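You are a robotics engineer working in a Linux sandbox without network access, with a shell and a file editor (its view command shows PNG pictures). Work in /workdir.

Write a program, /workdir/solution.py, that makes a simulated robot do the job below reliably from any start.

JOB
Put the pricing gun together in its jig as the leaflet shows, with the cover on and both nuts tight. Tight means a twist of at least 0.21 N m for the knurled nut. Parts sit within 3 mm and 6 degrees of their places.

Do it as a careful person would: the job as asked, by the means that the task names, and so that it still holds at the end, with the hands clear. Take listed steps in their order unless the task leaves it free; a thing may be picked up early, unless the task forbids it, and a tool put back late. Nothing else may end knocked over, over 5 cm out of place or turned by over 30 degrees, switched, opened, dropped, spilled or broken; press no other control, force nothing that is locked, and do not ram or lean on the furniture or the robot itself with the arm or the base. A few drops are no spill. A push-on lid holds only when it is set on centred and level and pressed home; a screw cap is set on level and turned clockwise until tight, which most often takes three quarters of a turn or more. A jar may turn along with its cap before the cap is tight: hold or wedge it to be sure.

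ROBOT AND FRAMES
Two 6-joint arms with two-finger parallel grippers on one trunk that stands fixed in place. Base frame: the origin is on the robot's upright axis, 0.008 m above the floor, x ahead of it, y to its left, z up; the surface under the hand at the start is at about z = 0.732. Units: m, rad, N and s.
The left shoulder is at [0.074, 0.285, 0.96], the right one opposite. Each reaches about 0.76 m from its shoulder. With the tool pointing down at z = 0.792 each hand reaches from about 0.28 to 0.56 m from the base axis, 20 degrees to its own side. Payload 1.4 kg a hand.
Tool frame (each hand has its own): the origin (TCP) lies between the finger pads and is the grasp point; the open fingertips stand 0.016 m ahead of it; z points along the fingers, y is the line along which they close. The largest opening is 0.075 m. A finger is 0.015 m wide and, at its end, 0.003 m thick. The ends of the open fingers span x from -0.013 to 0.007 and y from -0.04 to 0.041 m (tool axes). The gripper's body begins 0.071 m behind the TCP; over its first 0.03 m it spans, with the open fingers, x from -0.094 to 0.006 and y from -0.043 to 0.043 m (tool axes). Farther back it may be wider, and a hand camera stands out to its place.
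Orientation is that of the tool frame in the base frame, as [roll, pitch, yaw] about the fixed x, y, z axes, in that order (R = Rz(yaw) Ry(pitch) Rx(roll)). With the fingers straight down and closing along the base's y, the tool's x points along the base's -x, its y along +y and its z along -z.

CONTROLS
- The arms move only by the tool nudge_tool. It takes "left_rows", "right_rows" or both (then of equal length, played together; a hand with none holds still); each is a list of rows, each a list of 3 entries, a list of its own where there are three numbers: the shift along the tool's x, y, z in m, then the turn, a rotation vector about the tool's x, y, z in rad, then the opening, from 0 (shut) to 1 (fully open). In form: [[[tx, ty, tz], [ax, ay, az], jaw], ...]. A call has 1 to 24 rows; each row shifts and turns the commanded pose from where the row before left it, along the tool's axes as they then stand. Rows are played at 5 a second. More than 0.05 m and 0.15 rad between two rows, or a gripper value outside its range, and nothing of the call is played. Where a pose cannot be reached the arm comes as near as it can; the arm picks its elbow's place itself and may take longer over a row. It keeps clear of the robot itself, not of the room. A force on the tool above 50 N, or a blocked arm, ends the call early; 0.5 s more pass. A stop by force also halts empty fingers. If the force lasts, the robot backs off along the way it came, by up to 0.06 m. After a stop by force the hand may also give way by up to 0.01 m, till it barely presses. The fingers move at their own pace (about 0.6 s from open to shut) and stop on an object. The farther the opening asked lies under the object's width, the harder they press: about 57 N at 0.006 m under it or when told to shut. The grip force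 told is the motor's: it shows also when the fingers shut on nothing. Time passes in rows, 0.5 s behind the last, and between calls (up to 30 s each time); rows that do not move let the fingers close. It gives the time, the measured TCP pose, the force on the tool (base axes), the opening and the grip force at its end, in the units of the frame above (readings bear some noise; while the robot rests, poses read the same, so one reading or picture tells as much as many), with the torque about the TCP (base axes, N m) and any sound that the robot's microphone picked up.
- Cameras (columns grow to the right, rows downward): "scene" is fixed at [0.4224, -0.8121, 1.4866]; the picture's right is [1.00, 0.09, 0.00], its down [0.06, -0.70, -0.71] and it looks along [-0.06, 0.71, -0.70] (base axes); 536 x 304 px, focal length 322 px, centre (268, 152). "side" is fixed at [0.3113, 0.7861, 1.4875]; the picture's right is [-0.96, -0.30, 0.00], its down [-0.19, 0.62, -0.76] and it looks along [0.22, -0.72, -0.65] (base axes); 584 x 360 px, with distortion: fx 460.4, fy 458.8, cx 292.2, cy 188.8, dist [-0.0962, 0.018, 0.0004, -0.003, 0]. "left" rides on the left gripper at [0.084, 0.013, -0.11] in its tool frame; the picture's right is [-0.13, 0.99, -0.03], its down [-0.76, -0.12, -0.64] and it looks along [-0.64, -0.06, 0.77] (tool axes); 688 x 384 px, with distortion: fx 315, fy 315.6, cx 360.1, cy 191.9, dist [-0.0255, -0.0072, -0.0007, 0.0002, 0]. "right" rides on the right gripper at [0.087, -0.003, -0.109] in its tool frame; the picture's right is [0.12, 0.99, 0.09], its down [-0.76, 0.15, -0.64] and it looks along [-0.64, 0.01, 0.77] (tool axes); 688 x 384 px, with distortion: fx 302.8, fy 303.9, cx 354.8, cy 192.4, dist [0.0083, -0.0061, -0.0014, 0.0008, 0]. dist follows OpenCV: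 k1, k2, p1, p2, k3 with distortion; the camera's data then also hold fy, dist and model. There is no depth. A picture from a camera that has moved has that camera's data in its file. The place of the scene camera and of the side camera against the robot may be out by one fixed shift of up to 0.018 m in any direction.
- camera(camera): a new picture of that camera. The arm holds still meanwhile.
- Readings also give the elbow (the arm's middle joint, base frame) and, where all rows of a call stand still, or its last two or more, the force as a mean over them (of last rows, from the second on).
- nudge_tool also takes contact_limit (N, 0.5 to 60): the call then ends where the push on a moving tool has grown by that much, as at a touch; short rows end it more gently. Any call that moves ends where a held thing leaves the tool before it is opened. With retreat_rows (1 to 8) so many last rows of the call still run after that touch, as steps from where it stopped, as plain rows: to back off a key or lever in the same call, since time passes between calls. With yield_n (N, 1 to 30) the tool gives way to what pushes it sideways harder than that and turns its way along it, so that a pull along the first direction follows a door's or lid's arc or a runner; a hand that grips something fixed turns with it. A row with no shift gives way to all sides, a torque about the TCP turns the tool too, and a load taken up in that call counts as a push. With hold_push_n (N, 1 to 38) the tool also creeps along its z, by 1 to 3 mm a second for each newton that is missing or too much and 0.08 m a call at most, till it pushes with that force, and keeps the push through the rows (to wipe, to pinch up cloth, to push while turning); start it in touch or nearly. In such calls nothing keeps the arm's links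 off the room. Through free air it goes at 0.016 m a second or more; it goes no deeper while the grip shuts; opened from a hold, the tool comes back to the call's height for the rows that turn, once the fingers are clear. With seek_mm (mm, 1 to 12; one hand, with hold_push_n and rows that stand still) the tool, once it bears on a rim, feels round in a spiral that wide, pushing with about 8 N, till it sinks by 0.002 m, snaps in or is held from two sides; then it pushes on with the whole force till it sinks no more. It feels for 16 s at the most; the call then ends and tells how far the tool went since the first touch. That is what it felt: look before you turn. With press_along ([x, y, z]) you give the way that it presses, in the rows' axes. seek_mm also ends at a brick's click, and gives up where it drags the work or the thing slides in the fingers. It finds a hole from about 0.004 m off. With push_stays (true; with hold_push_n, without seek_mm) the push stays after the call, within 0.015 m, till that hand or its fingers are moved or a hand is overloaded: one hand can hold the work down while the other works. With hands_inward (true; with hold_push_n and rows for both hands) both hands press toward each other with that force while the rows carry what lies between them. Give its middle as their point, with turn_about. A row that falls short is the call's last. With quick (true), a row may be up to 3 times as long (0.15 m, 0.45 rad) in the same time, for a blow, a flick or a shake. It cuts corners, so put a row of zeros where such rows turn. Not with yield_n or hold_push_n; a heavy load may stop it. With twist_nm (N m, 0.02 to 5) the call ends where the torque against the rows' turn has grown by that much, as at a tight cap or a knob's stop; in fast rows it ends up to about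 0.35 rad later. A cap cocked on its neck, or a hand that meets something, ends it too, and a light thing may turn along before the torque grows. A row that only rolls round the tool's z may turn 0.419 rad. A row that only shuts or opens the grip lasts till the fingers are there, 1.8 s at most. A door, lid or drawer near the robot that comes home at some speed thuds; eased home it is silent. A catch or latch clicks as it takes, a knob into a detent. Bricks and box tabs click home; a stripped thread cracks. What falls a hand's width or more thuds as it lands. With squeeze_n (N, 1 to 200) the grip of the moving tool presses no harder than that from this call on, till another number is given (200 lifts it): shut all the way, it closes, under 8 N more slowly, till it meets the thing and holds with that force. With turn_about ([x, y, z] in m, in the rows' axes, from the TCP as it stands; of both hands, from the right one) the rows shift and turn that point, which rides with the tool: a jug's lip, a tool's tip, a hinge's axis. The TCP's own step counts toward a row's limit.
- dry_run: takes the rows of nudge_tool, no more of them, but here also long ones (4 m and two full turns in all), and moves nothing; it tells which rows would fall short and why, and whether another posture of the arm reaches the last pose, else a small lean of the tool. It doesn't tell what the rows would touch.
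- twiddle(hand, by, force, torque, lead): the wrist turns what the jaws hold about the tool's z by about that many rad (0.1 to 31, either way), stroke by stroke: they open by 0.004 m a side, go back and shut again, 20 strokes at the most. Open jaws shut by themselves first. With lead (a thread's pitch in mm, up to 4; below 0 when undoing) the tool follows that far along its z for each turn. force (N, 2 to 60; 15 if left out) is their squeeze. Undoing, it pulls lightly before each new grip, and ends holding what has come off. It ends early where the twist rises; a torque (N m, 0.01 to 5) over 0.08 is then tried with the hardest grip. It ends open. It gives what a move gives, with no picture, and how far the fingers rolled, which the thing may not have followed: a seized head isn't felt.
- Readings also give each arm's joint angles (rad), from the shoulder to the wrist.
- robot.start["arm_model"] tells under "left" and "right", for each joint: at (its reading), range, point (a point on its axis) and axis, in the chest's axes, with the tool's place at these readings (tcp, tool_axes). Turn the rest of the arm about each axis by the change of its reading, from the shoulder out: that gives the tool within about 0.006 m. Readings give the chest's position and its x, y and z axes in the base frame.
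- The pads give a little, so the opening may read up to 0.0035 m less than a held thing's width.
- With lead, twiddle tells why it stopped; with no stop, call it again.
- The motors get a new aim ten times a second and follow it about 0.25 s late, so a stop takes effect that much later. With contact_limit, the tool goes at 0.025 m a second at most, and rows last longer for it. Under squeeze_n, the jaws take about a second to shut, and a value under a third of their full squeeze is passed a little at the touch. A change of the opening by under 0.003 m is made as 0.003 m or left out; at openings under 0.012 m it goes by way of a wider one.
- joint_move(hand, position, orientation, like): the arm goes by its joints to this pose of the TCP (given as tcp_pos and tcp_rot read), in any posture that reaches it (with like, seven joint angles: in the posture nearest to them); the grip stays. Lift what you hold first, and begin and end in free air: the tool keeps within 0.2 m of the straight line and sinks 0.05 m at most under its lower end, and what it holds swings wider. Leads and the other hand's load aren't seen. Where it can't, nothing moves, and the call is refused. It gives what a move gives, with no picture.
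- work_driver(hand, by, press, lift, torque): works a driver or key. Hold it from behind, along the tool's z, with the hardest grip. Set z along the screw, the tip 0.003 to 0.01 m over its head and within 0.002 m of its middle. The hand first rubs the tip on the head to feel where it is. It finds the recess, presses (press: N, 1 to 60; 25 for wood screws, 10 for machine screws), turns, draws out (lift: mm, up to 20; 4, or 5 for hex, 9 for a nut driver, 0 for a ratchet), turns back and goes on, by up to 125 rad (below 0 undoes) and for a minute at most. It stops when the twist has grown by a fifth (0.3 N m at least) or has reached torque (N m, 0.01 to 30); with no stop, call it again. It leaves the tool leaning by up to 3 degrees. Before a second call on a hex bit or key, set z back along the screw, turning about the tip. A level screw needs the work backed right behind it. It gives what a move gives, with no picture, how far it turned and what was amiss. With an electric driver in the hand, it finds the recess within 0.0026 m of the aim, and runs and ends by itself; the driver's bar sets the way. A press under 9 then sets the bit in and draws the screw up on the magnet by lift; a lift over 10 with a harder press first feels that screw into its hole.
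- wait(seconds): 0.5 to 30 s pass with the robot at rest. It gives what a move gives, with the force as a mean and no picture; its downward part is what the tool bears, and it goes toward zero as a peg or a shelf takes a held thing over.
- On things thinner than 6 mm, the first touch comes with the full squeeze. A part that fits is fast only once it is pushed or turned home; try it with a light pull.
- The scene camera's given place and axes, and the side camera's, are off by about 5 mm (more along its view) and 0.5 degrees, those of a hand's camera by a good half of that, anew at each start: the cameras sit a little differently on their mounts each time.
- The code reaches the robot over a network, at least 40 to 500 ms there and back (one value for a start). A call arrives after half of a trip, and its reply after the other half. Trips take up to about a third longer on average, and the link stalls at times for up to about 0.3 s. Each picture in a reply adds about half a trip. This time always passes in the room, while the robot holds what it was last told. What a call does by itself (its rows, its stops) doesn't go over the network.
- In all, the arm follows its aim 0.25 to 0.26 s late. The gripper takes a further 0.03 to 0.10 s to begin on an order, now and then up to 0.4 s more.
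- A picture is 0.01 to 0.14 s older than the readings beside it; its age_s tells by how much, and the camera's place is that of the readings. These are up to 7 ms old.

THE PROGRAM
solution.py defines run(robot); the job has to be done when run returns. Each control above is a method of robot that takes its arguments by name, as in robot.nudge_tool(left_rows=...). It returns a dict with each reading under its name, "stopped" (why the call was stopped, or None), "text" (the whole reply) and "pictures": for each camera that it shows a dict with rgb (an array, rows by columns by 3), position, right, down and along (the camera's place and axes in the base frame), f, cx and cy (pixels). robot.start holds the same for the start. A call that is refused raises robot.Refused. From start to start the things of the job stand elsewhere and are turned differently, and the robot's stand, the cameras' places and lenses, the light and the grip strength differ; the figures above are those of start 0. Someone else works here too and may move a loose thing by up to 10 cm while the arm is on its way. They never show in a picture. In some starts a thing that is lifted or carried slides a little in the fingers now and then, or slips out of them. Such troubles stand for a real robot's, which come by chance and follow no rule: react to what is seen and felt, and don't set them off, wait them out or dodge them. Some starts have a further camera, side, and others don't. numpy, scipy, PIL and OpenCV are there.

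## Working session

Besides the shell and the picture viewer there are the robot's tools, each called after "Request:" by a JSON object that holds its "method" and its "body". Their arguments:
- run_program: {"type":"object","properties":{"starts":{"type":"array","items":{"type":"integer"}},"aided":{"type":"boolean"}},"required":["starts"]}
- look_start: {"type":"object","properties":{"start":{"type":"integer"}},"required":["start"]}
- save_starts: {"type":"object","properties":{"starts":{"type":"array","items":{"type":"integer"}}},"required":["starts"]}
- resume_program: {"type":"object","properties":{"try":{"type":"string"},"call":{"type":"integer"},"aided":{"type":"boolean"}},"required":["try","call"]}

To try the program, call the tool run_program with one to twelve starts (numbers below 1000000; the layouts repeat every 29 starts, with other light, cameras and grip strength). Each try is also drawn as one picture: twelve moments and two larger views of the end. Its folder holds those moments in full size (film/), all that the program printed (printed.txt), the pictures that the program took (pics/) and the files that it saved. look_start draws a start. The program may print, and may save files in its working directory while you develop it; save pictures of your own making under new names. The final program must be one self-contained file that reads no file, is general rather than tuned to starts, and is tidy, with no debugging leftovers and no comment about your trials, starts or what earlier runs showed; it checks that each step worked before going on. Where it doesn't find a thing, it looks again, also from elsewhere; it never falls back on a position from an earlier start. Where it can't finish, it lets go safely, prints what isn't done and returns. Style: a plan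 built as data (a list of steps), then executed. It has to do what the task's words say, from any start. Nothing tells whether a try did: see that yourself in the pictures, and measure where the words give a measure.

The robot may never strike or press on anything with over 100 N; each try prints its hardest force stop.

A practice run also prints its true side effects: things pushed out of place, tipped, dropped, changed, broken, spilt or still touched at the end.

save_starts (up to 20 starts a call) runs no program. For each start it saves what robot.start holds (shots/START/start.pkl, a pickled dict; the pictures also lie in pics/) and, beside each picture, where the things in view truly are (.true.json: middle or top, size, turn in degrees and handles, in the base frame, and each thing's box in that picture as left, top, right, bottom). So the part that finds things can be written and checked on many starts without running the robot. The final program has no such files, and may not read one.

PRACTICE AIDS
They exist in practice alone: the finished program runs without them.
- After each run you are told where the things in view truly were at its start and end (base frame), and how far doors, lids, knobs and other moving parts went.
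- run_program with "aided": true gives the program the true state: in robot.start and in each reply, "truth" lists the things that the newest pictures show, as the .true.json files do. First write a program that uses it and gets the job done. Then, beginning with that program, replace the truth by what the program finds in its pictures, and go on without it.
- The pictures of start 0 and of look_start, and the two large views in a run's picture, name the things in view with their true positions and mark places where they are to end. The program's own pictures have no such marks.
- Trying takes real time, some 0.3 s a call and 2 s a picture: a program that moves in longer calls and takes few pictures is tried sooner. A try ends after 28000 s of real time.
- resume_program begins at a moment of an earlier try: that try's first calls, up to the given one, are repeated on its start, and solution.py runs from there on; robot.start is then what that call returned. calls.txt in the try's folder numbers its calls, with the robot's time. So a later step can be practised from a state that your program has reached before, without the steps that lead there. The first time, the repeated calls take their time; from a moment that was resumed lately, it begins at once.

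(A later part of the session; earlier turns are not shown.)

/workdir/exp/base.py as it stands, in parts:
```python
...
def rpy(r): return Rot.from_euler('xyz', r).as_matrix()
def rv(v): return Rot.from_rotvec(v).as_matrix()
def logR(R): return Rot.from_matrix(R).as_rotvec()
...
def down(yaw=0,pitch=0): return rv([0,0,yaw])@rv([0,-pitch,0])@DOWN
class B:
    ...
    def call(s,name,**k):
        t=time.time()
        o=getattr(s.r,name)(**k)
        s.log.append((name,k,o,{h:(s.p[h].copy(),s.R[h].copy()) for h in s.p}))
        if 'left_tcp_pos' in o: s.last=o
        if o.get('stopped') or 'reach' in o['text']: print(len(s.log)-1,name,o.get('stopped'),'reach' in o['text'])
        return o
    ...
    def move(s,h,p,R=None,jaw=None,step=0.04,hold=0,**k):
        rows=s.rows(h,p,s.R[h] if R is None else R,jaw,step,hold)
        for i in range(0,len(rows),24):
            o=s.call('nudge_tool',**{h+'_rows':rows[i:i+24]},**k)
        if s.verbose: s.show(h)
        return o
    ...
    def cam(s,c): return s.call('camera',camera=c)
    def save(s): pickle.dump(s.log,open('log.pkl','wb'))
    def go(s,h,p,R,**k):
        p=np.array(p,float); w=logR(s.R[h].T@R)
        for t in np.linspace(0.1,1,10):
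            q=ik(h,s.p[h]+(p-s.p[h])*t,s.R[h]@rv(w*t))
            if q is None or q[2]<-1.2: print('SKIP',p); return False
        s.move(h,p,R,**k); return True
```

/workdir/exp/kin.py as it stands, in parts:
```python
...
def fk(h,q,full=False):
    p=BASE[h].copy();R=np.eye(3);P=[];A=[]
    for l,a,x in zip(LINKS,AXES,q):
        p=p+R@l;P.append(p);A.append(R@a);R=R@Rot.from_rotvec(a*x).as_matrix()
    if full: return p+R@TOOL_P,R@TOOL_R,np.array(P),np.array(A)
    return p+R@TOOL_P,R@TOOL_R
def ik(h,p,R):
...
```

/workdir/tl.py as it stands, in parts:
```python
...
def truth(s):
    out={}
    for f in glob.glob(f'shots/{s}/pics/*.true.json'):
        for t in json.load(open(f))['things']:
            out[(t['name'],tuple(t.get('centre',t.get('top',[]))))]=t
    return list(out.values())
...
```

```bash
cd /workdir && cat exp/ba.py exp/ba_fing.py; cat exp/ba_shell2.py exp/ba_parts.py
```

```text
import sys; sys.path.insert(0,'.')
from lib import *
def tool_of(p):
    h=p['cam'];r=p['read']
    return pose(r[h+'_tcp_pos'],Rotation.from_euler('xyz',r[h+'_tcp_rot']).as_matrix())
def mk(p):
    pic=Picture(p);T=tool_of(p);w=p['read'][p['cam']+'_opening']*500
    for s in(-1,1):
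        for part in ([(6,0,16),(6,2.5,16),(-4,0,16),(6,7,-13),(6,1,-13),(-27,1,-13)],[(6,7,-13),(6,1,-13),(-27,1,-13),(6,24,-53),(6,24,-70),(-55,3,-45),(-55,3,-70),(-30,24,-70)]):
            X=np.array(part,float);X[:,1]=s*(X[:,1]+w);paint(pic.hidden,pic.pixels(apply(T,X*MM)),True)
    paint(pic.hidden,pic.pixels(apply(T,np.array([(x,y,z) for x in(6,-60) for y in(-50,50) for z in(-60,-100)])*MM)),True)
    pic.hidden=cv2.dilate(pic.hidden,cv2.getStructuringElement(cv2.MORPH_ELLIPSE,(29,29)))
    return pic
def bundle(build,par,views,size,iters,sig,reach=2,free_pose=True):
    """views: list of dict(pic,seen,prior,doubt,group?)"""
    par=np.array(par,float);par0=par.copy();n=len(par)
    for it in range(iters):
        sh=build(par);shs=[build(par+1e-5*np.eye(n)[i]) for i in range(n)]
        H=np.diag(1/np.square(sig*np.ones(n)));g=-H@(par-par0);back=[]
        for v in views:
            o=Outline(v['pic'],sh,v['seen'],size)
            if len(o.points)<8: continue
            px,nr,J=o.place(v['seen']);m,w=find_edges(v['pic'],px,nr,reach)
            eye=inverse(v['seen'])[:3,3]/size
            Jp=np.column_stack([np.sum((s.edges(eye)[0][o.index]*size-o.points)*J[:,:3],1)*1e5 for s in shs])
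            w=w/(1+(m/(0.4*reach))**2)**2/0.64
            S=np.linalg.inv(v['doubt'])
            A=J.T@(J*w[:,None])+S;Bm=J.T@(Jp*w[:,None]);a=J.T@(w*m)-S@step_between(v['prior'],v['seen'])
            H+=Jp.T@(Jp*w[:,None])-Bm.T@np.linalg.solve(A,Bm);g+=Jp.T@(w*m)-Bm.T@np.linalg.solve(A,a)
            back.append((v,A,Bm,a));v['sup']=np.mean(np.abs(m)<0.7);v['med']=np.median(np.abs(m))
        d=np.linalg.solve(H,g);par+=d
        for v,A,Bm,a in back: v['seen']=stepped(v['seen'],np.linalg.solve(A,a-Bm@d))
    return par,np.sqrt(np.diag(np.linalg.inv(H)))
def blueness(pic):
    r,g,b=np.moveaxis(pic.soft,2,0);return ((b-r)/(b+r+20)*3).clip(0,1).astype(np.float32)
def cam_doubt(seen,t,r):
    J=np.column_stack([step_between(seen,stepped(np.eye(4),e*1e-6)@seen)*1e6 for e in np.eye(6)])
    return J@spread(t,t,t,r,r,r)@J.T
from ba import *
def fingers(p,w,hand):
    s=Shape(1.5)
    xf,zt,t0,y1,z1,y2,z2,xb,zb,xc,yc,y0,zr,z3,z4=p
    for side in(-1,1):
        f=lambda l:np.array([(x,side*(y+w),z) for x,y,z in l])
        rack=(side==1)==(hand=='left')
        s.path(f([(xc,yc,-30),(xb,y0,zb),(xf,y0,zt),(xf,t0,zt),(xf,y1,z1),(xf,y2,z2),(xf,y2,z4 if rack else z3),(xf-10,y2,z4 if rack else z3)]))
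        if rack: s.path(f([(xf,-14,zr),(xf,-30,zr)]))
    return s
par=np.array([6,15.7,2.5,6.8,-13,23,-53,-4,15,-38,3,0,-62,-61,-69.])
if __name__=='__main__':
    views=[]
    for s in range(32):
        st=start(s)
        for h in HANDS: views.append(dict(st['pictures'][h],cam=h,read=st))
    views+=[p for p in pics(5)[21:24]+pics(6)[-8:] if p['read'][p['cam']+'_opening']>0.02]
    V=[]
    for p in views:
        pic=Picture(p);seen=inverse(pic.frame)@tool_of(p);w=p['read'][p['cam']+'_opening']*500
        V.append(dict(pic=pic,seen=seen,prior=seen,doubt=cam_doubt(seen,0.0025,0.005),w=w,h=p['cam']))
    n=len(par);par0=par.copy()
    for it in range(9):
        H=np.eye(n)/9;H[1,1]=1e4;g=-H@(par-par0);back=[]
        for v in V:
            sh=fingers(par,v['w'],v['h']);pic=v['pic']
            if it in(0,3): v['seen']=locate(pic,sh,v['prior'],v['doubt'],MM).seen;pic.maps={}
            o=Outline(pic,sh,v['seen'],MM);px,nr,J=o.place(v['seen']);reach=3 if it<4 else 2;m,w=find_edges(pic,px,nr,reach)
            Jp=np.column_stack([np.sum((fingers(par+1e-5*e,v['w'],v['h']).points[o.index]*MM-o.points)*J[:,:3],1)*1e5 for e in np.eye(n)])
            w=w/(1+(m/(0.4*reach))**2)**2/0.64;S=np.linalg.inv(v['doubt'])
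            A=J.T@(J*w[:,None])+S;Bm=J.T@(Jp*w[:,None]);a=J.T@(w*m)-S@step_between(v['prior'],v['seen'])
            H+=Jp.T@(Jp*w[:,None])-Bm.T@np.linalg.solve(A,Bm);g+=Jp.T@(w*m)-Bm.T@np.linalg.solve(A,a);back.append((v,A,Bm,a));v['med']=np.median(abs(m));v['A']=A
        d=np.linalg.solve(H,g);par=par+d
        for v,A,Bm,a in back: v['seen']=stepped(v['seen'],np.linalg.solve(A,a-Bm@d))
    print(par.round(2).tolist(),np.sqrt(np.diag(np.linalg.inv(H))).round(2));print(np.array([v['med'] for v in V]).round(2))
    E=np.array([step_between(inverse(v['prior']),inverse(v['seen'])) for v in V])*np.r_[[1e3]*3,[1/DEG]*3]
    print(E[:64].std(0),E[:64].mean(0));print(E[[0,1,8,9]+list(range(64,len(E)))].round(2));print(np.sqrt(np.diag(np.linalg.inv(V[0]['A'])))*1e3)
    sheet([draw(V[i]['pic'],[(fingers(par,V[i]['w'],V[i]['h']),V[i]['seen'])],MM,1.8,(100,100,520,260)) for i in(0,13,20,66)],2,'v/b.png')
    print(E[:64:2].mean(0),E[1:64:2].mean(0))
    for i,ref in ((65,64),(66,64),(68,67),(69,67),(71,70),(72,70)):
        v=V[i];w=v['w'];dy=0;pic=v['pic']
        for reach in (6,4,3,2,2):
            seen=stepped(V[ref]['seen'],[0,dy*MM,0,0,0,0])
            o=Outline(pic,fingers(par,w,v['h']),seen,MM);px,nr,J=o.place(seen);m,wt=find_edges(pic,px,nr,reach)
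            A=np.column_stack([J[:,1]*np.sign(fingers(par,w+.1,v['h']).points[o.index,1]-o.points[:,1]*1e3),J[:,1]])*MM;wt=wt/(1+(m/reach*2)**2)
            d=np.linalg.lstsq(A*wt[:,None],m*wt,rcond=None)[0];w+=d[0];dy+=d[1]
        print(v['h'],v['w']*2,w*2,dy,np.median(abs(m)))
from ba_shell import *
par,V=pickle.load(open('v/shell_ba.pkl','rb'))
par[2*N-2:2*N]=(-5.5,-34.5);par[-2]=2.5
P=pics(5);P=[P[i] for i in list(range(16))+[25,26,27,28,29,35]]+pics(4)[5:11]
views=[dict(pic=mk(p),seen=v[3],prior=v[3],doubt=cam_doubt(v[3],0.006,0.04),p=p) for p,v in zip(P,V)]
sig=np.full(len(par),3.);sig[-2]=1e-3
for rnd in range(4):
    par,sg=bundle(build,par,views,MM,3,sig,reach=3 if rnd==0 else 2 if rnd==1 else 1.5)
    X=par[:2*N+20].reshape(-1,2)
    d=X[N]-X[N+1];a=np.arctan2(d[1],d[0])-np.pi/2;R=turn([0,0,-a]);X=X@R[:2,:2].T
    lo,hi=X[:N].min(0),X[:N].max(0);c=(lo+hi)/2;k=255.1/(hi-lo)[0];print(a/DEG,hi-lo,k)
    par[:2*N+20]=(X-c).ravel();par*=k
    for v in views:
        s=v['seen']@pose((0,0,0),R.T)@pose(np.r_[c,0]*MM);s[:3,3]*=k;v['seen']=v['prior']=s
    print(np.array([v['med'] for v in views]).round(2))
print(par[:2*N].reshape(-1,2).round(2).tolist());print(par[2*N:2*N+20].reshape(-1,2).round(2).tolist());print(par[2*N+20:].round(2).tolist())
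pickle.dump((par,[(v['p']['cam'],v['p']['read'],v['pic'].frame,v['seen']) for v in views]),open('v/shell_ba2.pkl','wb'))
W=pose([0.483,-0.083,0.741],turn([0,0,-92*DEG]))
for v in views:
    T=tool_of(v['p']);Tt=W@inverse(v['seen'])@inverse(v['pic'].frame)@T
    0 and print(v['p']['cam'],(Tt[:3,3]-T[:3,3]).round(4)*1e3,(turn_vector(Tt[:3,:3]@T[:3,:3].T)/DEG).round(2))
from ba import *
import ba_shell
spar,V=pickle.load(open('v/shell_ba2.pkl','rb'))
from kin import *
OFF={'left':np.array([-1.016,0.436,0.067,0.262,-2.39,4.286])*DEG,'right':np.array([-1.206,1.214,-0.993,2.027,-2.189,-0.944])*DEG}
MO={'left':np.r_[np.array([-2.106,-0.133,1.884])*MM,np.array([0.382,-0.172,0.012])*DEG],'right':np.r_[np.array([1.531,0.128,-5.044])*MM,np.array([-0.357,0.034,0.005])*DEG]}
P=pics(5);Q=pics(4)
SW=pose([0.483,-0.083,0.741],turn([0,0,-92.3*DEG]));shell=ba_shell.build(spar)
def campose(p,pic):
    h=p['cam'];q=joints(h,p['read'][h+'_joint angles'])
    F=shifted(pose(*fk(h,q+OFF[h]))@stepped(inverse(tool_of(p))@pic.frame,MO[h]),[.0037,-.0005,.0004])
    g=inverse(F)@SW;d=cam_doubt(g,0.003,0.008)
    f=Fit(pic,shell,fit_silhouette(pic,shell,g,d,MM,blueness(pic),reaches=(8,5,3)),g,d,MM)
    return SW@inverse(f.seen) if f.count>60 else F
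def run(name,build,par,sig,ps,W,like):
    views=[]
    for p in ps:
        pic=mk(p);seen=inverse(campose(p,pic))@W;d=cam_doubt(seen,0.002,0.005)+spread(0,0,0,*([0.02]*3 if name=='head' else [0,0,.02]))
        views.append(dict(pic=pic,seen=fit_silhouette(pic,build(np.array(par,float)),seen,d,MM,like(pic).astype(np.float32),reaches=(8,5,3,3)),prior=seen,doubt=d))
    for reach in (3,2,1.5): par,sg=bundle(build,par,views,MM,3,np.array(sig),reach=reach)
    print(name,par.round(2).tolist(),[round(float(v.get('med',9)),2) for v in views])
    out=[]
    for v in views[:2]:
        c=v['pic'].project(apply(v['seen'],[0,0,.01]));w={'trig':320,'cover':500}.get(name,130)
        out.append(draw(v['pic'],[(build(par),v['seen'])],MM,450/w,(c[0]-w/2,c[1]-w*.4,w,w*.8)))
    return out
def dark(pic): return (1-pic.soft.mean(2)/120).clip(0,1)
def red(pic): r,g,b=np.moveaxis(pic.soft,2,0);return ((r-g)/(r+g+20)*2).clip(0,1)
def purple(pic): r,g,b=np.moveaxis(pic.soft,2,0);return ((b-g)/(b+g+20)*3).clip(0,1)
def tube(p): return Shape(1.5).cylinder(0,0,p[0],0,p[1]).circle(0,0,p[1],p[2])
ims=[]
ims+=run('feed',tube,[15.3,21.15,2.8],[1,.01,1],[P[i] for i in(18,20,17,11,22)],pose([.381,-.32,.741]),lambda p:(p.soft.mean(2)/200))[1:]
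ims+=run('guide',tube,[7.68,21.15,2.8],[.01,.01,1],[P[i] for i in(19,18,22)],pose([.34,-.393,.741]),lambda p:(p.soft.mean(2)/100))[:1]
ims+=run('ink',tube,[6.58,21.15,2.8],[.01,.01,1],[P[i] for i in(16,10,3,2)],pose([.553,-.267,.741]),purple)[:1]
ims+=run('nut',lambda p:Shape(1.5).cylinder(0,0,p[0],p[1],13.35).circle(0,0,13.35,p[2]),[11.8,3,2.8],[1,1,1],[P[i] for i in(17,11,18,22,26,27)],pose([.427,-.279,.741]),dark)
ims+=run('roll',lambda p:tube(p).circle(0,0,p[1],p[3]),[23.5,21.15,8.8,11.3],[.01,1,1,1],[P[i] for i in(20,18,12,13,8,9)],pose([.363,-.187,.741]),red)[:1]
def head(p):
    O=np.array([(-1,-1),(1,-1),(1,1),(-1,1)])*p[:2]
    return Shape(1.5).prism(O,0,21.15).uprights(O,0,21.15).circle(p[2],p[3],21.15,p[4]).circle(p[5],p[6],21.15,p[7]).circle(p[8],p[9],21.15,p[10])
ims+=run('head',head,[14.45,17.35,-5,9.6,2.8,-5,-9.6,3.,7.1,8.5,4.3],[1,.01]+[2]*9,[P[i] for i in(7,6,8,26,27,30,32,33,10,5)],pose([.6,.05,.748],turn([0,16*DEG,0])@turn([0,0,65*DEG]))@pose([0,0,-.0106]),dark)
T=(np.array([(349,1108),(368,1143),(468,1155),(648,1124),(900,1140),(1085,1143),(1113,1110),(1100,1080),(860,1072),(520,1058),(380,1073)],float)-[731,1107])/[5.09,-5.09]
Hs=(np.array([(386,1107),(497,1105)],float)-[731,1107])/[5.09,-5.09]
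R=turn([0,0,-6*DEG])[:2,:2]
def trig(p):
    O=p[:22].reshape(-1,2)
    return Shape(2).prism(O,0,21.15).circle(*p[22:24],21.15,p[26]).circle(*p[24:26],21.15,p[27])
ims+=run('trig',trig,np.r_[(T@R.T).ravel(),(Hs@R.T).ravel(),3.4,2.8],[2]*28,[P[i] for i in(31,32,0,1,33,34,36,4)]+[Q[5],Q[6],Q[8]],pose([.454,.132,.741],turn([0,0,66*DEG])),red)
def cover(p):
    return Shape(3).prism(p[:38].reshape(-1,2),0,p[38]).circle(*p[39:41],p[38],p[43]).circle(*p[41:43],p[38],p[44])
ims+=run('cover',cover,np.r_[spar[:38],18.3,spar[54:58],3,3],[.1]*38+[1]*7,[P[i] for i in(34,36,35,33,5,6,7,9)],pose([.287,.044,.741],turn([0,0,-103*DEG])),blueness)
sheet(ims,4,'v/a.png')
```

View /workdir/start0/pics/000_scene.png

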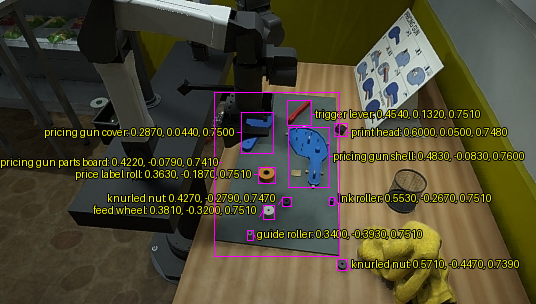

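View /workdir/start0/pics/000_right.png

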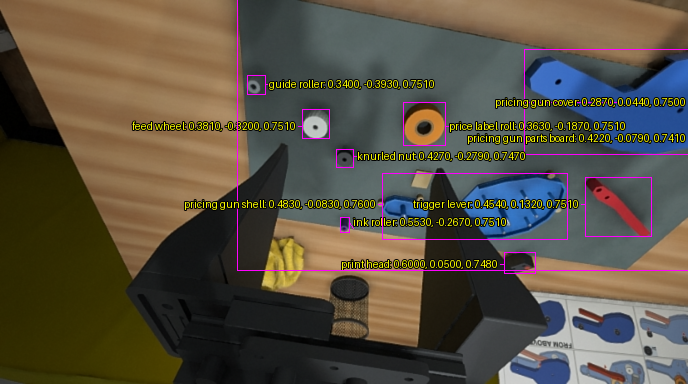

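View /workdir/start0/pics/000_side.png

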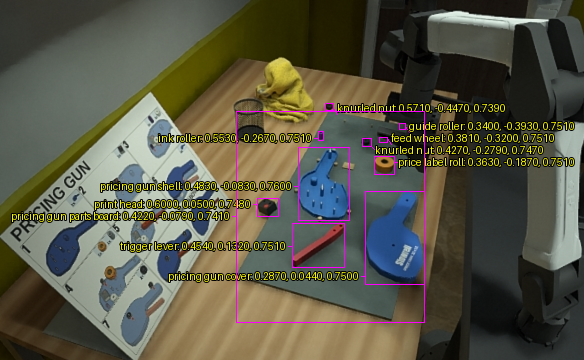

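```bash
cd /workdir && cat exp/ba_shell.py exp/kfit.py; ls runs/005_start0 runs/005_start0/pics | head -30; cat solution.py | tail -30; python3 -c "
from tl import *
for t in truth(0): print(t)
"
```

```text
from ba import *
px=np.array([(733,597),(585,680),(400,757),(205,745),(148,695),(106,575),(108,408),(180,252),(335,148),(540,75),(680,64),(795,110),(872,175),(1330,192),(1384,245),(1368,335),(1310,372),(838,362),(790,405)],float)
O=((px-[750,450])/[5,-5])[::-1]
pins=(np.array([(270,380),(272,472),(232,630),(422,612),(412,268),(558,512),(658,522),(642,265),(475,415),(1205,305)],float)-[750,450])/[5,-5]
eye=np.array([-10,-75]);pins=eye+(pins-eye)*1.04
N=len(O)
def build(p):
    O=p[:2*N].reshape(-1,2);pins=p[2*N:2*N+20].reshape(-1,2);wall,th,fl,pr,ph,hr,hh,br,bh,sr,sh=p[2*N+20:]
    I=inset(O,th);s=Shape(3.0)
    s.prism(O,0,fl,edges=False).path(at_height(np.vstack([O,O[:1]]),0)).path(at_height(O[[-1,0]],fl))
    s.prism(np.vstack([O,I[::-1]]),fl,wall,edges=False).path(at_height(O,wall)).path(at_height(I,wall)).path(at_height(I,fl))
    for x,y in pins[:7]: s.cylinder(x,y,pr,fl,ph)
    s.cylinder(*pins[7],hr,fl,hh)
    for x,y in pins[8:]: s.cylinder(x,y,br,fl,bh).cylinder(x,y,sr,bh,sh)
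    return s
par=np.r_[O.ravel(),pins.ravel(),10,2.4,2.4,2.2,17,8,15,4.5,24,2.5,37]
if __name__=='__main__':
    W=pose([0.483,-0.083,0.741],turn([0,0,-92*DEG]))
    P=pics(5);P=[P[i] for i in list(range(16))+[25,26,27,28,29,35]]+pics(4)[5:11]
    views=[]
    for p in P:
        pic=mk(p);seen=inverse(pic.frame)@W;views.append(dict(pic=pic,seen=seen,prior=seen,doubt=cam_doubt(seen,0.006,0.04),p=p))
    for rnd in range(3):
        sh=build(par)
        for v in views:
            v['seen']=fit_silhouette(v['pic'],sh,v['prior'],v['doubt'],MM,blueness(v['pic']))
        par,sg=bundle(build,par,views,MM,3,3.0,reach=4 if rnd==0 else 3)
        par,sg=bundle(build,par,views,MM,3,3.0,reach=2)
        print(np.array([v['med'] for v in views]).round(2))
    print(par.round(2).tolist(),sg.max())
    pickle.dump((par,[(v['p']['cam'],v['p']['read'],v['pic'].frame,v['seen']) for v in views]),open('v/shell_ba.pkl','wb'))
    sh=build(par)
    sheet([draw(views[i]['pic'],[(sh,views[i]['seen'])],MM,3.5,(130,0,500,200)) for i in (3,14)],1,'v/a.png')
from ba import *
from kin import *
from scipy.optimize import least_squares
par,V=pickle.load(open('v/shell_ba2.pkl','rb'))
def grav(h,q):
    p,R,P,A=fk(h,q,True)
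    pts=[(P[1]+P[2])/2,(P[2]+P[3])/2,P[3],P[4],p-R[:,2]*0.1-R[:,0]*0.044];m=[1.2,1.0,0.4,0.4,0.7];first=[1,2,2,3,5]
    return np.array([sum(mm*9.8*np.cross(x-P[j],-UP)@A[j] for x,mm,f in zip(pts,m,first) if f>=j) for j in range(6)])
def res(x,use,show=False):
    W=pose(np.array([0.483,-0.083,0.741])+x[:3],turn([0,0,-92*DEG+x[3]]));out=[x[:4]/[.002,.002,.001,.02]]
    for i,h in enumerate(HANDS):
        y=x[4+18*i:22+18*i];out.append(y/np.r_[[.04]*6,[.003]*3,[.005]*3,[use]*6])
    for h,r,F,seen in V:
        y=x[4+18*HANDS.index(h):][:18];q=joints(h,r[h+'_joint angles'])
        T=pose(r[h+'_tcp_pos'],Rotation.from_euler('xyz',r[h+'_tcp_rot']).as_matrix())
        Tt=pose(*fk(h,q+y[:6]+y[12:]*grav(h,q)))@inverse(pose(*fk(h,q)))@T
        M=stepped(inverse(T)@F,y[6:12]);Tm=W@inverse(seen)@inverse(M)
        e=np.r_[Tm[:3,3]-Tt[:3,3],turn_vector(Tm[:3,:3]@Tt[:3,:3].T)]
        if show:
            p,R,P,A=fk(h,q,True);J=np.vstack([np.cross(A,p-P).T,A.T])
            print(h,(e[:3]*1e3).round(1),(e[3:]/DEG).round(2),(np.linalg.solve(J,e)/DEG).round(2))
        out.append(e/[.001,.001,.001,.004,.004,.004])
    return np.concatenate(out)
for use in (1e-6,0.01):
    s=least_squares(res,np.zeros(40),args=(use,),x_scale=1e-3);print(s.cost,s.x[:3]*1e3,s.x[3]/DEG)
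    for i in range(2): y=s.x[4+18*i:];print(y[:6]/DEG,y[6:9]*1e3,y[9:12]/DEG,y[12:18]/DEG)
res(s.x,use,True)
runs/005_start0:
calls.txt
film
film.png
log.pkl
pics
printed.txt
solution.py

runs/005_start0/pics:
000_left.json
000_left.png
000_right.json
000_right.png
000_scene.json
000_scene.png
000_side.json
000_side.png
063_right.json
063_right.png
065_right.json
065_right.png
067_right.json
067_right.png
070_right.json
070_right.png
072_right.json
072_right.png
074_right.json
074_right.png
        for i in range(0,len(rows),24):
            o=s.call('nudge_tool',**{h+'_rows':rows[i:i+24]},**k)
        if s.verbose: s.show(h)
        return o
    def show(s,h):
        o=s.last
        print('   ',h,'cmd',s.p[h].round(4),'err mm',((np.array(o[h+'_tcp_pos'])-s.p[h])*1e3).round(1),'rot deg',np.degrees(logR(rpy(o[h+'_tcp_rot'])@s.R[h].T)).round(1),'F',o[h+'_contact_force'],'T',o[h+'_torque'],'open',o[h+'_opening'],o[h+'_finger_force'],'t',o['time'])
    def cam(s,c): return s.call('camera',camera=c)
    def save(s): pickle.dump(s.log,open('log.pkl','wb'))
    def go(s,h,p,R,**k):
        p=np.array(p,float); w=logR(s.R[h].T@R)
        for t in np.linspace(0.1,1,10):
            q=ik(h,s.p[h]+(p-s.p[h])*t,s.R[h]@rv(w*t))
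            if q is None or q[2]<-1.2: print('SKIP',p); return False
        s.move(h,p,R,**k); return True
def run(robot):
    b=B(robot)
    try:
        h='right'
        b.go('left',[0.3,0.35,0.95],down(0,0.2))
        b.go(h,[0.5,-0.1,0.84],down(0.4,0.35))
        for i in range(6): b.move(h,b.p[h]+[0.00002,0,0])
        for i in range(6): b.move(h,b.p[h]+[0,0,-0.0002])
        for i in range(8): b.move(h,b.p[h]+[0,0,-0.0005])
        for i in range(8): b.move(h,b.p[h]+[0,0,-0.001],step=0.000101)
        for i in range(8): b.move(h,b.p[h]+[0,0,-0.001],step=0.000251)
        for i in range(8): b.move(h,b.p[h]+[0,0,-0.001])
        for i in range(8): b.move(h,b.p[h]+[-0.0004,0.0009,0],step=0.000101)
        for i in range(8): b.move(h,b.p[h]-[-0.0004,0.0009,0],step=0.000101)
    finally: b.save()
{'name': 'price label roll', 'centre': [0.363, -0.187, 0.751], 'size': [0.048, 0.047, 0.021], 'yaw': -55.0, 'tilt': 0, 'foot_top_z': [0.741, 0.762], 'box': [160, 147, 210, 190]}
{'name': 'guide roller', 'centre': [0.34, -0.393, 0.751], 'size': [0.015, 0.015, 0.021], 'yaw': 67.0, 'tilt': 0, 'foot_top_z': [0.741, 0.762], 'box': [13, 181, 38, 202]}
{'name': 'feed wheel', 'centre': [0.381, -0.32, 0.751], 'size': [0.031, 0.031, 0.021], 'yaw': -53.0, 'tilt': 0, 'foot_top_z': [0.741, 0.762], 'box': [81, 189, 117, 218]}
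{'name': 'ink roller', 'centre': [0.553, -0.267, 0.751], 'size': [0.013, 0.013, 0.021], 'yaw': -139.0, 'tilt': 0, 'foot_top_z': [0.741, 0.762]}
{'name': 'print head', 'centre': [0.6, 0.05, 0.748], 'size': [0.029, 0.035, 0.021], 'yaw': 65.0, 'tilt': 16, 'foot_top_z': [0.732, 0.764], 'box': [395, 241, 423, 262]}
{'name': 'trigger lever', 'centre': [0.454, 0.132, 0.751], 'size': [0.15, 0.028, 0.021], 'yaw': 66.0, 'tilt': 0, 'foot_top_z': [0.741, 0.762], 'box': [405, 150, 514, 190]}
{'name': 'pricing gun cover', 'centre': [0.287, 0.044, 0.75], 'size': [0.255, 0.137, 0.018], 'yaw': -103.0, 'tilt': 0, 'foot_top_z': [0.741, 0.759], 'box': [231, -22, 511, 123]}
{'name': 'knurled nut', 'centre': [0.427, -0.279, 0.747], 'size': [0.024, 0.024, 0.013], 'yaw': 95.0, 'tilt': 0, 'foot_top_z': [0.741, 0.754], 'box': [140, 211, 162, 229]}
{'name': 'knurled nut', 'centre': [0.571, -0.447, 0.739], 'size': [0.024, 0.024, 0.013], 'yaw': 139.0, 'tilt': 0, 'foot_top_z': [0.732, 0.745], 'box': [112, 285, 130, 298]}
{'name': 'pricing gun parts board', 'centre': [0.422, -0.079, 0.741], 'size': [0.674, 0.318, 0.017], 'yaw': -92.0, 'tilt': 0, 'foot_top_z': [0.732, 0.749], 'box': [-8, -16, 601, 287]}
{'name': 'pricing gun shell', 'centre': [0.483, -0.083, 0.76], 'size': [0.255, 0.137, 0.039], 'yaw': -92.0, 'tilt': 0, 'foot_top_z': [0.741, 0.779], 'box': [285, 164, 395, 250]}
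```

```bash
cd /workdir && cat > exp/phys_base.py <<'EOF'
OFF={'left':np.radians([-1.016,0.436,0.067,0.262,-2.39,4.286]),'right':np.radians([-1.206,1.214,-0.993,2.027,-2.189,-0.944])}
SH=np.array([.0037,-.0005,.0004])
SR=rv([0,0,np.radians(-92.3)]);SP=np.array([0.483,-0.083,0.741])
def shell(x,y,z): return SP+SR@np.array([x,y,z])*1e-3
class T(B):
    def note(s,*a): print(*a,file=open('dbg.txt','a'))
    def read(s,h): return np.array(s.last[h+'_tcp_pos']),rpy(s.last[h+'_tcp_rot'])
    def true(s,h):
        p,R=fk(h,ik(h,*s.read(h))+OFF[h]);return p+SH,R
    def toread(s,h,p,R): return fk(h,ik(h,np.array(p)-SH,R)-OFF[h])
    def to(s,h,p,R,settle=0,**k):
        p,R=s.toread(h,p,R);o=s.move(h,p,R,**k)
        for i in range(settle):
            pr,Rr=s.read(h);o=s.move(h,s.p[h]+p-pr,R@Rr.T@s.R[h])
        s.tell(h,'to');return o
    def tell(s,h,what,text=False):
        o=s.last;p,R=s.true(h)
        s.note(len(s.log)-1,what,'true',(p*1e3).round(1),'read-cmd',((np.array(o[h+'_tcp_pos'])-s.p[h])*1e3).round(1),np.degrees(logR(rpy(o[h+'_tcp_rot'])@s.R[h].T)).round(1),'F',o[h+'_contact_force'],'T',o[h+'_torque'],'open',o[h+'_opening'],o[h+'_finger_force'],'t',o['time'],o['stopped'])
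        if text: s.note('   TEXT',[l for l in o['text'].split('\n') if not l.startswith(('left_','right_','chest','time'))],[k for k in o if not k.startswith(('left_','right_','chest'))])
    def where(s,h,name,near):
        o=s.cam(h);c=[t for t in o['truth'] if t['name']==name]
        if not c: s.note('not seen',name);return None
        t=min(c,key=lambda t:np.linalg.norm(np.array(t['centre'])-near));s.note('   ',len(s.log)-1,name,t['centre'],t['yaw'],t['tilt'],'off',((np.array(t['centre'])-near)*1e3).round(1));return np.array(t['centre'])
    def sync(s,h): s.p[h],s.R[h]=s.read(h)
    def still(s,h,n=2,**k): return s.call('nudge_tool',**{h+'_rows':[[[0,0,0],[0,0,0],s.j[h]]]*n},**k)
    def pick(s,h,c,R,jaw=0.7):
        c=np.array(c);s.to(h,c+[0,0,.06],R,jaw=jaw);s.to(h,c,R,settle=1,step=.02);s.move(h,s.p[h],jaw=0);s.tell(h,'shut');s.to(h,c+[0,0,.07],R)
    def carry(s,h,name,goal,R,dz):
        s.to(h,goal+[0,0,dz+.025],R);s.to(h,goal+[0,0,dz],R,settle=1)
        for i in range(2):
            c=s.where(h,name,goal);s.move(h,s.p[h]+goal-c);s.tell(h,'servo')
        s.where(h,name,goal)
EOF
cat > exp/p1.py <<'EOF'
def run(robot):
    b=T(robot)
    try:
        h='right'
        b.go('left',[0.3,0.35,0.95],down(0,0.2))
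        b.pick(h,[0.381,-0.32,0.766],down(0,0.15))
        goal=shell(-64.89,-37.47,21.5+10.6+3)
        b.carry(h,'feed wheel',goal+[0.002,0.002,0],down(0.6,0.15),0.015)
        b.still(h,3,hold_push_n=8,seek_mm=5);b.tell(h,'seek',True);b.where(h,'feed wheel',goal)
        b.still(h,2);b.tell(h,'still')
        b.move(h,b.p[h],jaw=0.55);b.tell(h,'open');b.move(h,b.p[h]+[0,0,.06]);b.tell(h,'up');b.where(h,'feed wheel',goal);b.sync(h)
        b.pick(h,[0.427,-0.279,0.741+0.0157+0.003],down(0,0))
        goal=shell(96.88,26.02,38.5+6.7+2)
        b.carry(h,'knurled nut',goal,down(0.25,0),0.012)
        b.still(h,6,hold_push_n=4);b.tell(h,'push',True);b.where(h,'knurled nut',goal)
        b.still(h,2);b.tell(h,'still')
        for i in range(4):
            b.call('twiddle',hand=h,by=6.3,lead=0.8,torque=0.25);b.tell(h,'twiddle',True);b.where(h,'knurled nut',goal)
    finally: b.save()
EOF
cat exp/kin.py exp/base.py exp/phys_base.py exp/p1.py > solution.py
```

```text
(no output)
```

Request:
{"method": "run_program", "body": {"starts": [0], "aided": true}}

```text
start 0: the program crashed; ended at 80 s after 37 calls; force stops 0; side effects: pg nut0 is still touched; picture: runs/008_start0/film.png
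truly, at the start (base frame, m): price label roll middle [0.363, -0.187, 0.751], turned -55.0 degrees; guide roller middle [0.34, -0.393, 0.751], turned 67.0 degrees; feed wheel middle [0.381, -0.32, 0.751], turned -53.0 degrees; ink roller middle [0.553, -0.267, 0.751], turned -139.0 degrees; print head middle [0.6, 0.05, 0.748], turned 65.0 degrees; trigger lever middle [0.454, 0.132, 0.751], turned 66.0 degrees; pricing gun cover middle [0.287, 0.044, 0.75], turned -103.0 degrees; knurled nut middle [0.427, -0.279, 0.747], turned 95.0 degrees; knurled nut middle [0.571, -0.447, 0.739], turned 139.0 degrees; pricing gun parts board middle [0.422, -0.079, 0.741], turned -92.0 degrees; pricing gun shell middle [0.483, -0.083, 0.76], turned -92.0 degrees
truly, at the end (base frame, m): price label roll middle [0.363, -0.187, 0.751], turned -55.0 degrees; guide roller middle [0.34, -0.393, 0.751], turned 67.0 degrees; feed wheel middle [0.46, 0.0, 0.76], turned -64.0 degrees; ink roller middle [0.553, -0.267, 0.751], turned -139.0 degrees; print head middle [0.6, 0.05, 0.748], turned 65.0 degrees; trigger lever middle [0.454, 0.132, 0.751], turned 66.0 degrees; pricing gun cover middle [0.287, 0.044, 0.75], turned -103.0 degrees; knurled nut middle [0.505, -0.18, 0.782], turned 12.0 degrees; knurled nut middle [0.571, -0.447, 0.739], turned 139.0 degrees; pricing gun shell middle [0.483, -0.082, 0.76], turned -93.0 degrees; pricing gun parts board middle [0.422, -0.079, 0.741], turned -92.0 degrees; pen pot middle [0.752, -0.237, 0.781], turned -53.0 degrees; yellow t-shirt middle [0.72, -0.433, 0.769], its own corners (two of the hem, then the upper outer ends) [[0.636, -0.42, 0.734], [0.728, -0.406, 0.734], [0.732, -0.535, 0.733], [0.665, -0.356, 0.733]], the middle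 of its top edge [0.805, -0.506, 0.739], 17% lying open
18 nudge_tool None True
37 twiddle the arm has no room for the strokes False
Traceback (most recent call last):
  File "solution.py", line 126, in run
    b.call('twiddle',hand=h,by=6.3,lead=0.8,torque=0.25);b.tell(h,'twiddle',True);b.where(h,'knurled nut',goal)
                                                         ~~~~~~^^^^^^^^^^^^^^^^^^
  File "solution.py", line 93, in tell
    o=s.last;p,R=s.true(h)
                 ~~~~~~^^^
  File "solution.py", line 85, in true
    p,R=fk(h,ik(h,*s.read(h))+OFF[h]);return p+SH,R
             ~~~~~~~~~~~~~~~~^~~~~~~
TypeError: unsupported operand type(s) for +: 'NoneType' and 'float'
```

```bash
cd /workdir && cat runs/008_start0/dbg.txt
```

```text
2 to true [ 381.8 -319.7  827.9] read-cmd [0.8 0.3 1.9] [ 0.2 -0.5 -0. ] F [-4.9, 2.1, 0.3] T [0.02, 0.07, -0.02] open 0.0529 0.0 t 4.0 None
4 to true [ 381.9 -319.4  766.2] read-cmd [2.2 1.4 1.4] [ 0.3 -0.5 -0.1] F [0.0, -0.1, 0.6] T [0.05, 0.06, 0.02] open 0.0529 0.0 t 6.2 None
5 shut true [ 380.7 -320.5  766. ] read-cmd [1.  0.3 1.2] [ 0.1 -0.2  0.1] F [0.2, 0.3, 1.2] T [-0.02, 0.02, -0.04] open 0.0297 56.6 t 7.7 None
6 to true [ 380.3 -319.2  834.3] read-cmd [-0.7  0.8 -1.8] [0.  0.4 0.2] F [5.7, -0.8, -0.7] T [-0.08, 0.06, 0.06] open 0.0297 57.3 t 8.9 None
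7 to true [450.5 -14.4 819. ] read-cmd [0.3 0.3 3. ] [ 0.  -0.1 -0.3] F [-8.4, -7.2, -0.1] T [0.05, -0.08, 0.01] open 0.0297 56.6 t 11.2 None
9 to true [449.2 -14.8 788.6] read-cmd [1.3 1.3 1.6] [ 0.  -0.  -0.3] F [-1.8, -1.3, 0.6] T [-0.03, 0.06, 0.02] open 0.0297 57.2 t 12.9 None
    10 feed wheel [0.447, -0.018, 0.773] -18.0 1 off [-3.2 -3.3 -3.1]
11 servo true [453.4 -12.1 792.9] read-cmd [2.2 0.8 2.9] [ 0.4 -0.6 -0.3] F [-5.8, -3.8, -1.3] T [0.11, -0.02, -0.01] open 0.0297 56.8 t 14.0 None
    12 feed wheel [0.451, -0.015, 0.778] -18.0 1 off [ 0.8 -0.3  1.9]
13 servo true [452.3 -11.3 791. ] read-cmd [1.9 1.2 2.9] [ 0.1 -0.2  0. ] F [-0.6, 0.0, 1.1] T [-0.05, 0.0, 0.01] open 0.0297 57.0 t 15.0 None
    14 feed wheel [0.451, -0.015, 0.776] -18.0 1 off [ 0.8 -0.3 -0.1]
15 seek true [452.9  -8.2 786.9] read-cmd [ 2.4  4.3 -0.8] [ 0.7 -2.9 -0.1] F [-1.3, -3.8, 8.8] T [-0.09, 0.1, 0.04] open 0.0297 56.8 t 33.7 None
   TEXT ["right joints allow a turn about the tool's z of: [1.92, -2.094]", 'the right tool went since the first touch: [-0.0002, 0.0006, 0.0003]'] ['stopped', 'text', 'time', "right joints allow a turn about the tool's z of", 'the right tool went since the first touch', 'truth', 'pictures']
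    16 feed wheel [0.453, -0.013, 0.774] -18.0 2 off [ 4.8  3.7 -2.1]
17 still true [452.9  -8.2 786.9] read-cmd [ 2.4  4.3 -0.8] [ 0.7 -2.9 -0.1] F [-2.9, -3.8, 11.3] T [-0.2, 0.17, 0.02] open 0.0297 56.6 t 35.0 None
18 open true [453.2 -10.4 787.1] read-cmd [ 2.7  2.1 -0.6] [ 0.4 -3.  -0.2] F [0.2, -0.6, 0.1] T [-0.07, -0.02, 0.02] open 0.0416 0.0 t 36.6 None
19 up true [437.   -9.8 811.4] read-cmd [-13.8   2.3 -36.6] [ 0.4 -2.7 -0.2] F [-2.0, -2.7, -1.4] T [0.05, -0.04, 0.04] open 0.0416 0.1 t 37.7 None
    20 feed wheel [0.46, -0.001, 0.76] -64.0 90 off [ 11.8  15.7 -16.1]
21 to true [ 426.6 -279.   820.9] read-cmd [-0.4 -0.   1.2] [ 0.3 -0.  -0.1] F [-6.6, 0.6, -0.4] T [-0.09, -0.09, -0.07] open 0.0527 0.1 t 40.0 None
23 to true [ 425.6 -278.3  758.3] read-cmd [1.  1.3 3.2] [ 0.3 -0.4  0. ] F [-2.2, -0.2, 1.0] T [-0.02, 0.03, 0.01] open 0.0527 0.0 t 42.1 None
24 shut true [ 425.4 -278.   757.6] read-cmd [0.8 1.6 2.5] [ 0.3 -0.3 -0.1] F [0.2, -0.7, -0.2] T [0.03, 0.03, 0.01] open 0.0232 56.6 t 43.2 None
25 to true [ 426.5 -278.1  828.6] read-cmd [-0.5  0.9 -1.1] [ 0.2 -0.2 -0. ] F [4.2, 0.5, -1.2] T [0.04, -0.02, -0.01] open 0.0232 57.2 t 44.2 None
26 to true [ 505.7 -178.9  828.2] read-cmd [0.5 2.  3.1] [ 0.3 -0.5 -0.3] F [-9.8, -4.1, -0.7] T [0.04, -0.08, -0.03] open 0.0232 57.0 t 45.6 None
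28 to true [ 504.9 -180.4  800.1] read-cmd [-0.1  2.5  3.6] [ 0.5 -0.4 -0.6] F [-5.9, -0.6, 0.9] T [0.03, -0.03, -0.02] open 0.0232 57.3 t 47.3 None
    29 knurled nut [0.505, -0.178, 0.79] 110.0 1 off [-0.1  2.8  1.8]
30 servo true [ 504.8 -181.3  797.5] read-cmd [-0.2  4.4  2.8] [ 0.2 -0.3  0.1] F [4.1, 1.7, -0.8] T [0.04, 0.05, -0.04] open 0.0232 57.1 t 48.5 None
    31 knurled nut [0.505, -0.179, 0.788] 111.0 1 off [-0.1  1.8 -0.2]
32 servo true [ 504.9 -182.7  797.6] read-cmd [-0.2  4.9  2.7] [ 0.3 -0.3  0. ] F [0.0, -0.5, -0.1] T [0.01, 0.01, -0.05] open 0.0232 57.5 t 49.6 None
    33 knurled nut [0.505, -0.18, 0.788] 111.0 1 off [-0.1  0.8 -0.2]
34 push true [ 505.6 -183.5  791.2] read-cmd [ 0.5  4.1 -3.7] [ 0.6 -0.4  0. ] F [3.5, 0.9, 3.1] T [0.07, 0.07, -0.03] open 0.023 56.6 t 51.6 None
   TEXT ["right joints allow a turn about the tool's z of: [2.094, -2.094]"] ['stopped', 'text', 'time', "right joints allow a turn about the tool's z of", 'truth', 'pictures']
    35 knurled nut [0.506, -0.18, 0.782] 111.0 0 off [ 0.9  0.8 -6.2]
36 still true [ 505.6 -183.4  791.3] read-cmd [ 0.5  4.2 -3.6] [ 0.6 -0.4  0. ] F [2.3, 1.0, 2.8] T [0.08, 0.06, -0.01] open 0.023 57.1 t 52.9 None
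```

View /workdir/runs/008_start0/film.png

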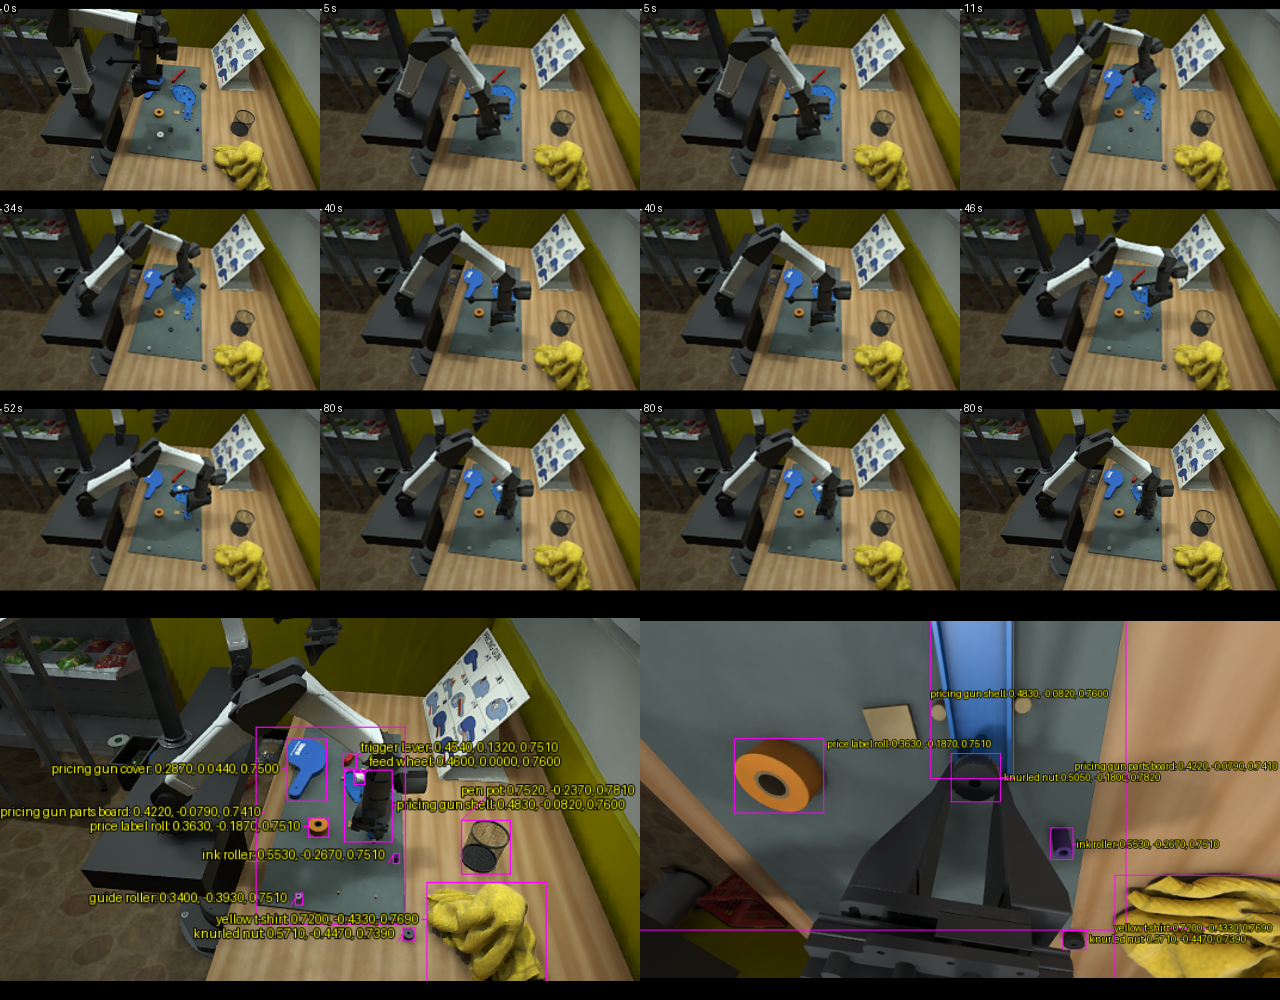

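```bash
cd /workdir && python3 -c "
import pickle
L=pickle.load(open('runs/008_start0/log.pkl','rb'))
print(L[-1][2]['text']);print(L[-2][2]['text']);print(L[18][2]['text']);print(L[19][2]['text'])
"; cat runs/008_start0/calls.txt | tail -8
```

```text
time: 79.8
left_tcp_pos: [0.2976, 0.3519, 0.9509]
left_tcp_rot: [3.138, 0.197, -3.14]
left_contact_force: [0.6, 0.3, -0.5]
left_torque: [0.03, 0.01, 0.05]
left_opening: 0.0751
left_finger_force: 0.0
left_joint angles: [-0.202, -0.119, 0.0, 2.037, 1.03, 1.536, -0.197]
left_elbow: [0.0491, 0.2982, 1.2221]
right_tcp_pos: [0.5042, -0.185, 0.7885]
right_tcp_rot: [3.101, 0.01, 1.265]
right_contact_force: [0.5, 1.1, -0.3]
right_torque: [-0.02, -0.03, 0.0]
right_opening: 0.0235
right_finger_force: 9.2
right_joint angles: [0.18, 0.785, 0.0, 1.511, 0.815, 1.6, 2.054]
right_elbow: [0.263, -0.2629, 1.147]
chest position: [-0.0, -0.0, 0.96]
chest axes: [[1.0, 0.0, 0.0], [0.0, 1.0, 0.0], [0.0, 0.0, 1.0]]
fingers rolled: 1.798
strokes: 5
stopped: the arm has no room for the strokes
time: 52.9
left_tcp_pos: [0.2976, 0.352, 0.9509]
left_tcp_rot: [3.138, 0.197, -3.14]
left_contact_force: [0.6, 0.6, 0.7]
left_mean force: [0.61, -0.57, 0.49]
left_torque: [0.0, -0.01, 0.0]
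left_opening: 0.0751
left_finger_force: 0.0
left_joint angles: [-0.202, -0.119, 0.0, 2.037, 1.03, 1.536, -0.197]
left_elbow: [0.0491, 0.2982, 1.2221]
right_tcp_pos: [0.5076, -0.1771, 0.7953]
right_tcp_rot: [-3.11, 0.045, -2.882]
right_contact_force: [2.3, 1.0, 2.8]
right_mean force: [2.08, 1.04, 3.03]
right_torque: [0.08, 0.06, -0.01]
right_opening: 0.023
right_finger_force: 57.1
right_joint angles: [0.278, 1.061, 0.0, 0.955, 1.08, 1.602, 0.017]
right_elbow: [0.301, -0.231, 1.0891]
right joints allow a turn about the tool's z of: [2.094, -2.094]
chest position: [-0.0001, -0.0, 0.96]
chest axes: [[1.0, 0.0, 0.0001], [0.0, 1.0, 0.0], [-0.0001, 0.0, 1.0]]
time: 36.6
left_tcp_pos: [0.2976, 0.352, 0.9509]
left_tcp_rot: [3.138, 0.197, -3.14]
left_contact_force: [0.5, -1.1, 0.4]
left_mean force: [0.53, -0.31, 0.24]
left_torque: [0.02, 0.01, 0.03]
left_opening: 0.0751
left_finger_force: 0.1
left_joint angles: [-0.202, -0.119, 0.0, 2.037, 1.03, 1.536, -0.197]
left_elbow: [0.0491, 0.2982, 1.2221]
right_tcp_pos: [0.4521, -0.002, 0.7928]
right_tcp_rot: [-3.082, 0.234, -2.533]
right_contact_force: [0.2, -0.6, 0.1]
right_mean force: [0.71, 0.35, 0.16]
right_torque: [-0.07, -0.02, 0.02]
right_opening: 0.0416
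right_finger_force: 0.0
right_joint angles: [0.668, 0.976, 0.0, 1.124, 0.813, 1.644, 0.058]
right_elbow: [0.247, -0.152, 1.108]
right hand out of reach, approached as far as the arm can: row 1 (row 1: the arm can't take that pose from this posture; short by 0.0 m and 0.052 rad)
right joints allow a turn about the tool's z of: [1.92, -2.094]
chest position: [-0.0, -0.0, 0.96]
chest axes: [[1.0, 0.0, 0.0], [0.0, 1.0, 0.0], [0.0, 0.0, 1.0]]
time: 37.7
left_tcp_pos: [0.2976, 0.3519, 0.9509]
left_tcp_rot: [3.138, 0.197, -3.14]
left_contact_force: [0.8, -0.4, -0.6]
left_torque: [0.05, 0.04, 0.03]
left_opening: 0.0751
left_finger_force: 0.0
left_joint angles: [-0.202, -0.119, 0.0, 2.037, 1.03, 1.536, -0.197]
left_elbow: [0.0491, 0.2982, 1.2221]
right_tcp_pos: [0.4356, -0.0018, 0.8168]
right_tcp_rot: [-3.086, 0.23, -2.533]
right_contact_force: [-2.0, -2.7, -1.4]
right_torque: [0.05, -0.04, 0.04]
right_opening: 0.0416
right_finger_force: 0.1
right_joint angles: [0.689, 0.888, 0.0, 1.185, 0.841, 1.644, 0.079]
right_elbow: [0.234, -0.157, 1.126]
right joints allow a turn about the tool's z of: [1.92, -2.094]
chest position: [-0.0, -0.0, 0.96]
chest axes: [[1.0, 0.0, 0.0], [0.0, 1.0, 0.0], [0.0, 0.0, 1.0]]
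30 48.5 s nudge_tool
31 48.6 s camera
32 49.6 s nudge_tool
33 49.7 s camera
34 51.6 s nudge_tool
35 51.8 s camera
36 52.9 s nudge_tool
37 79.8 s twiddle
```

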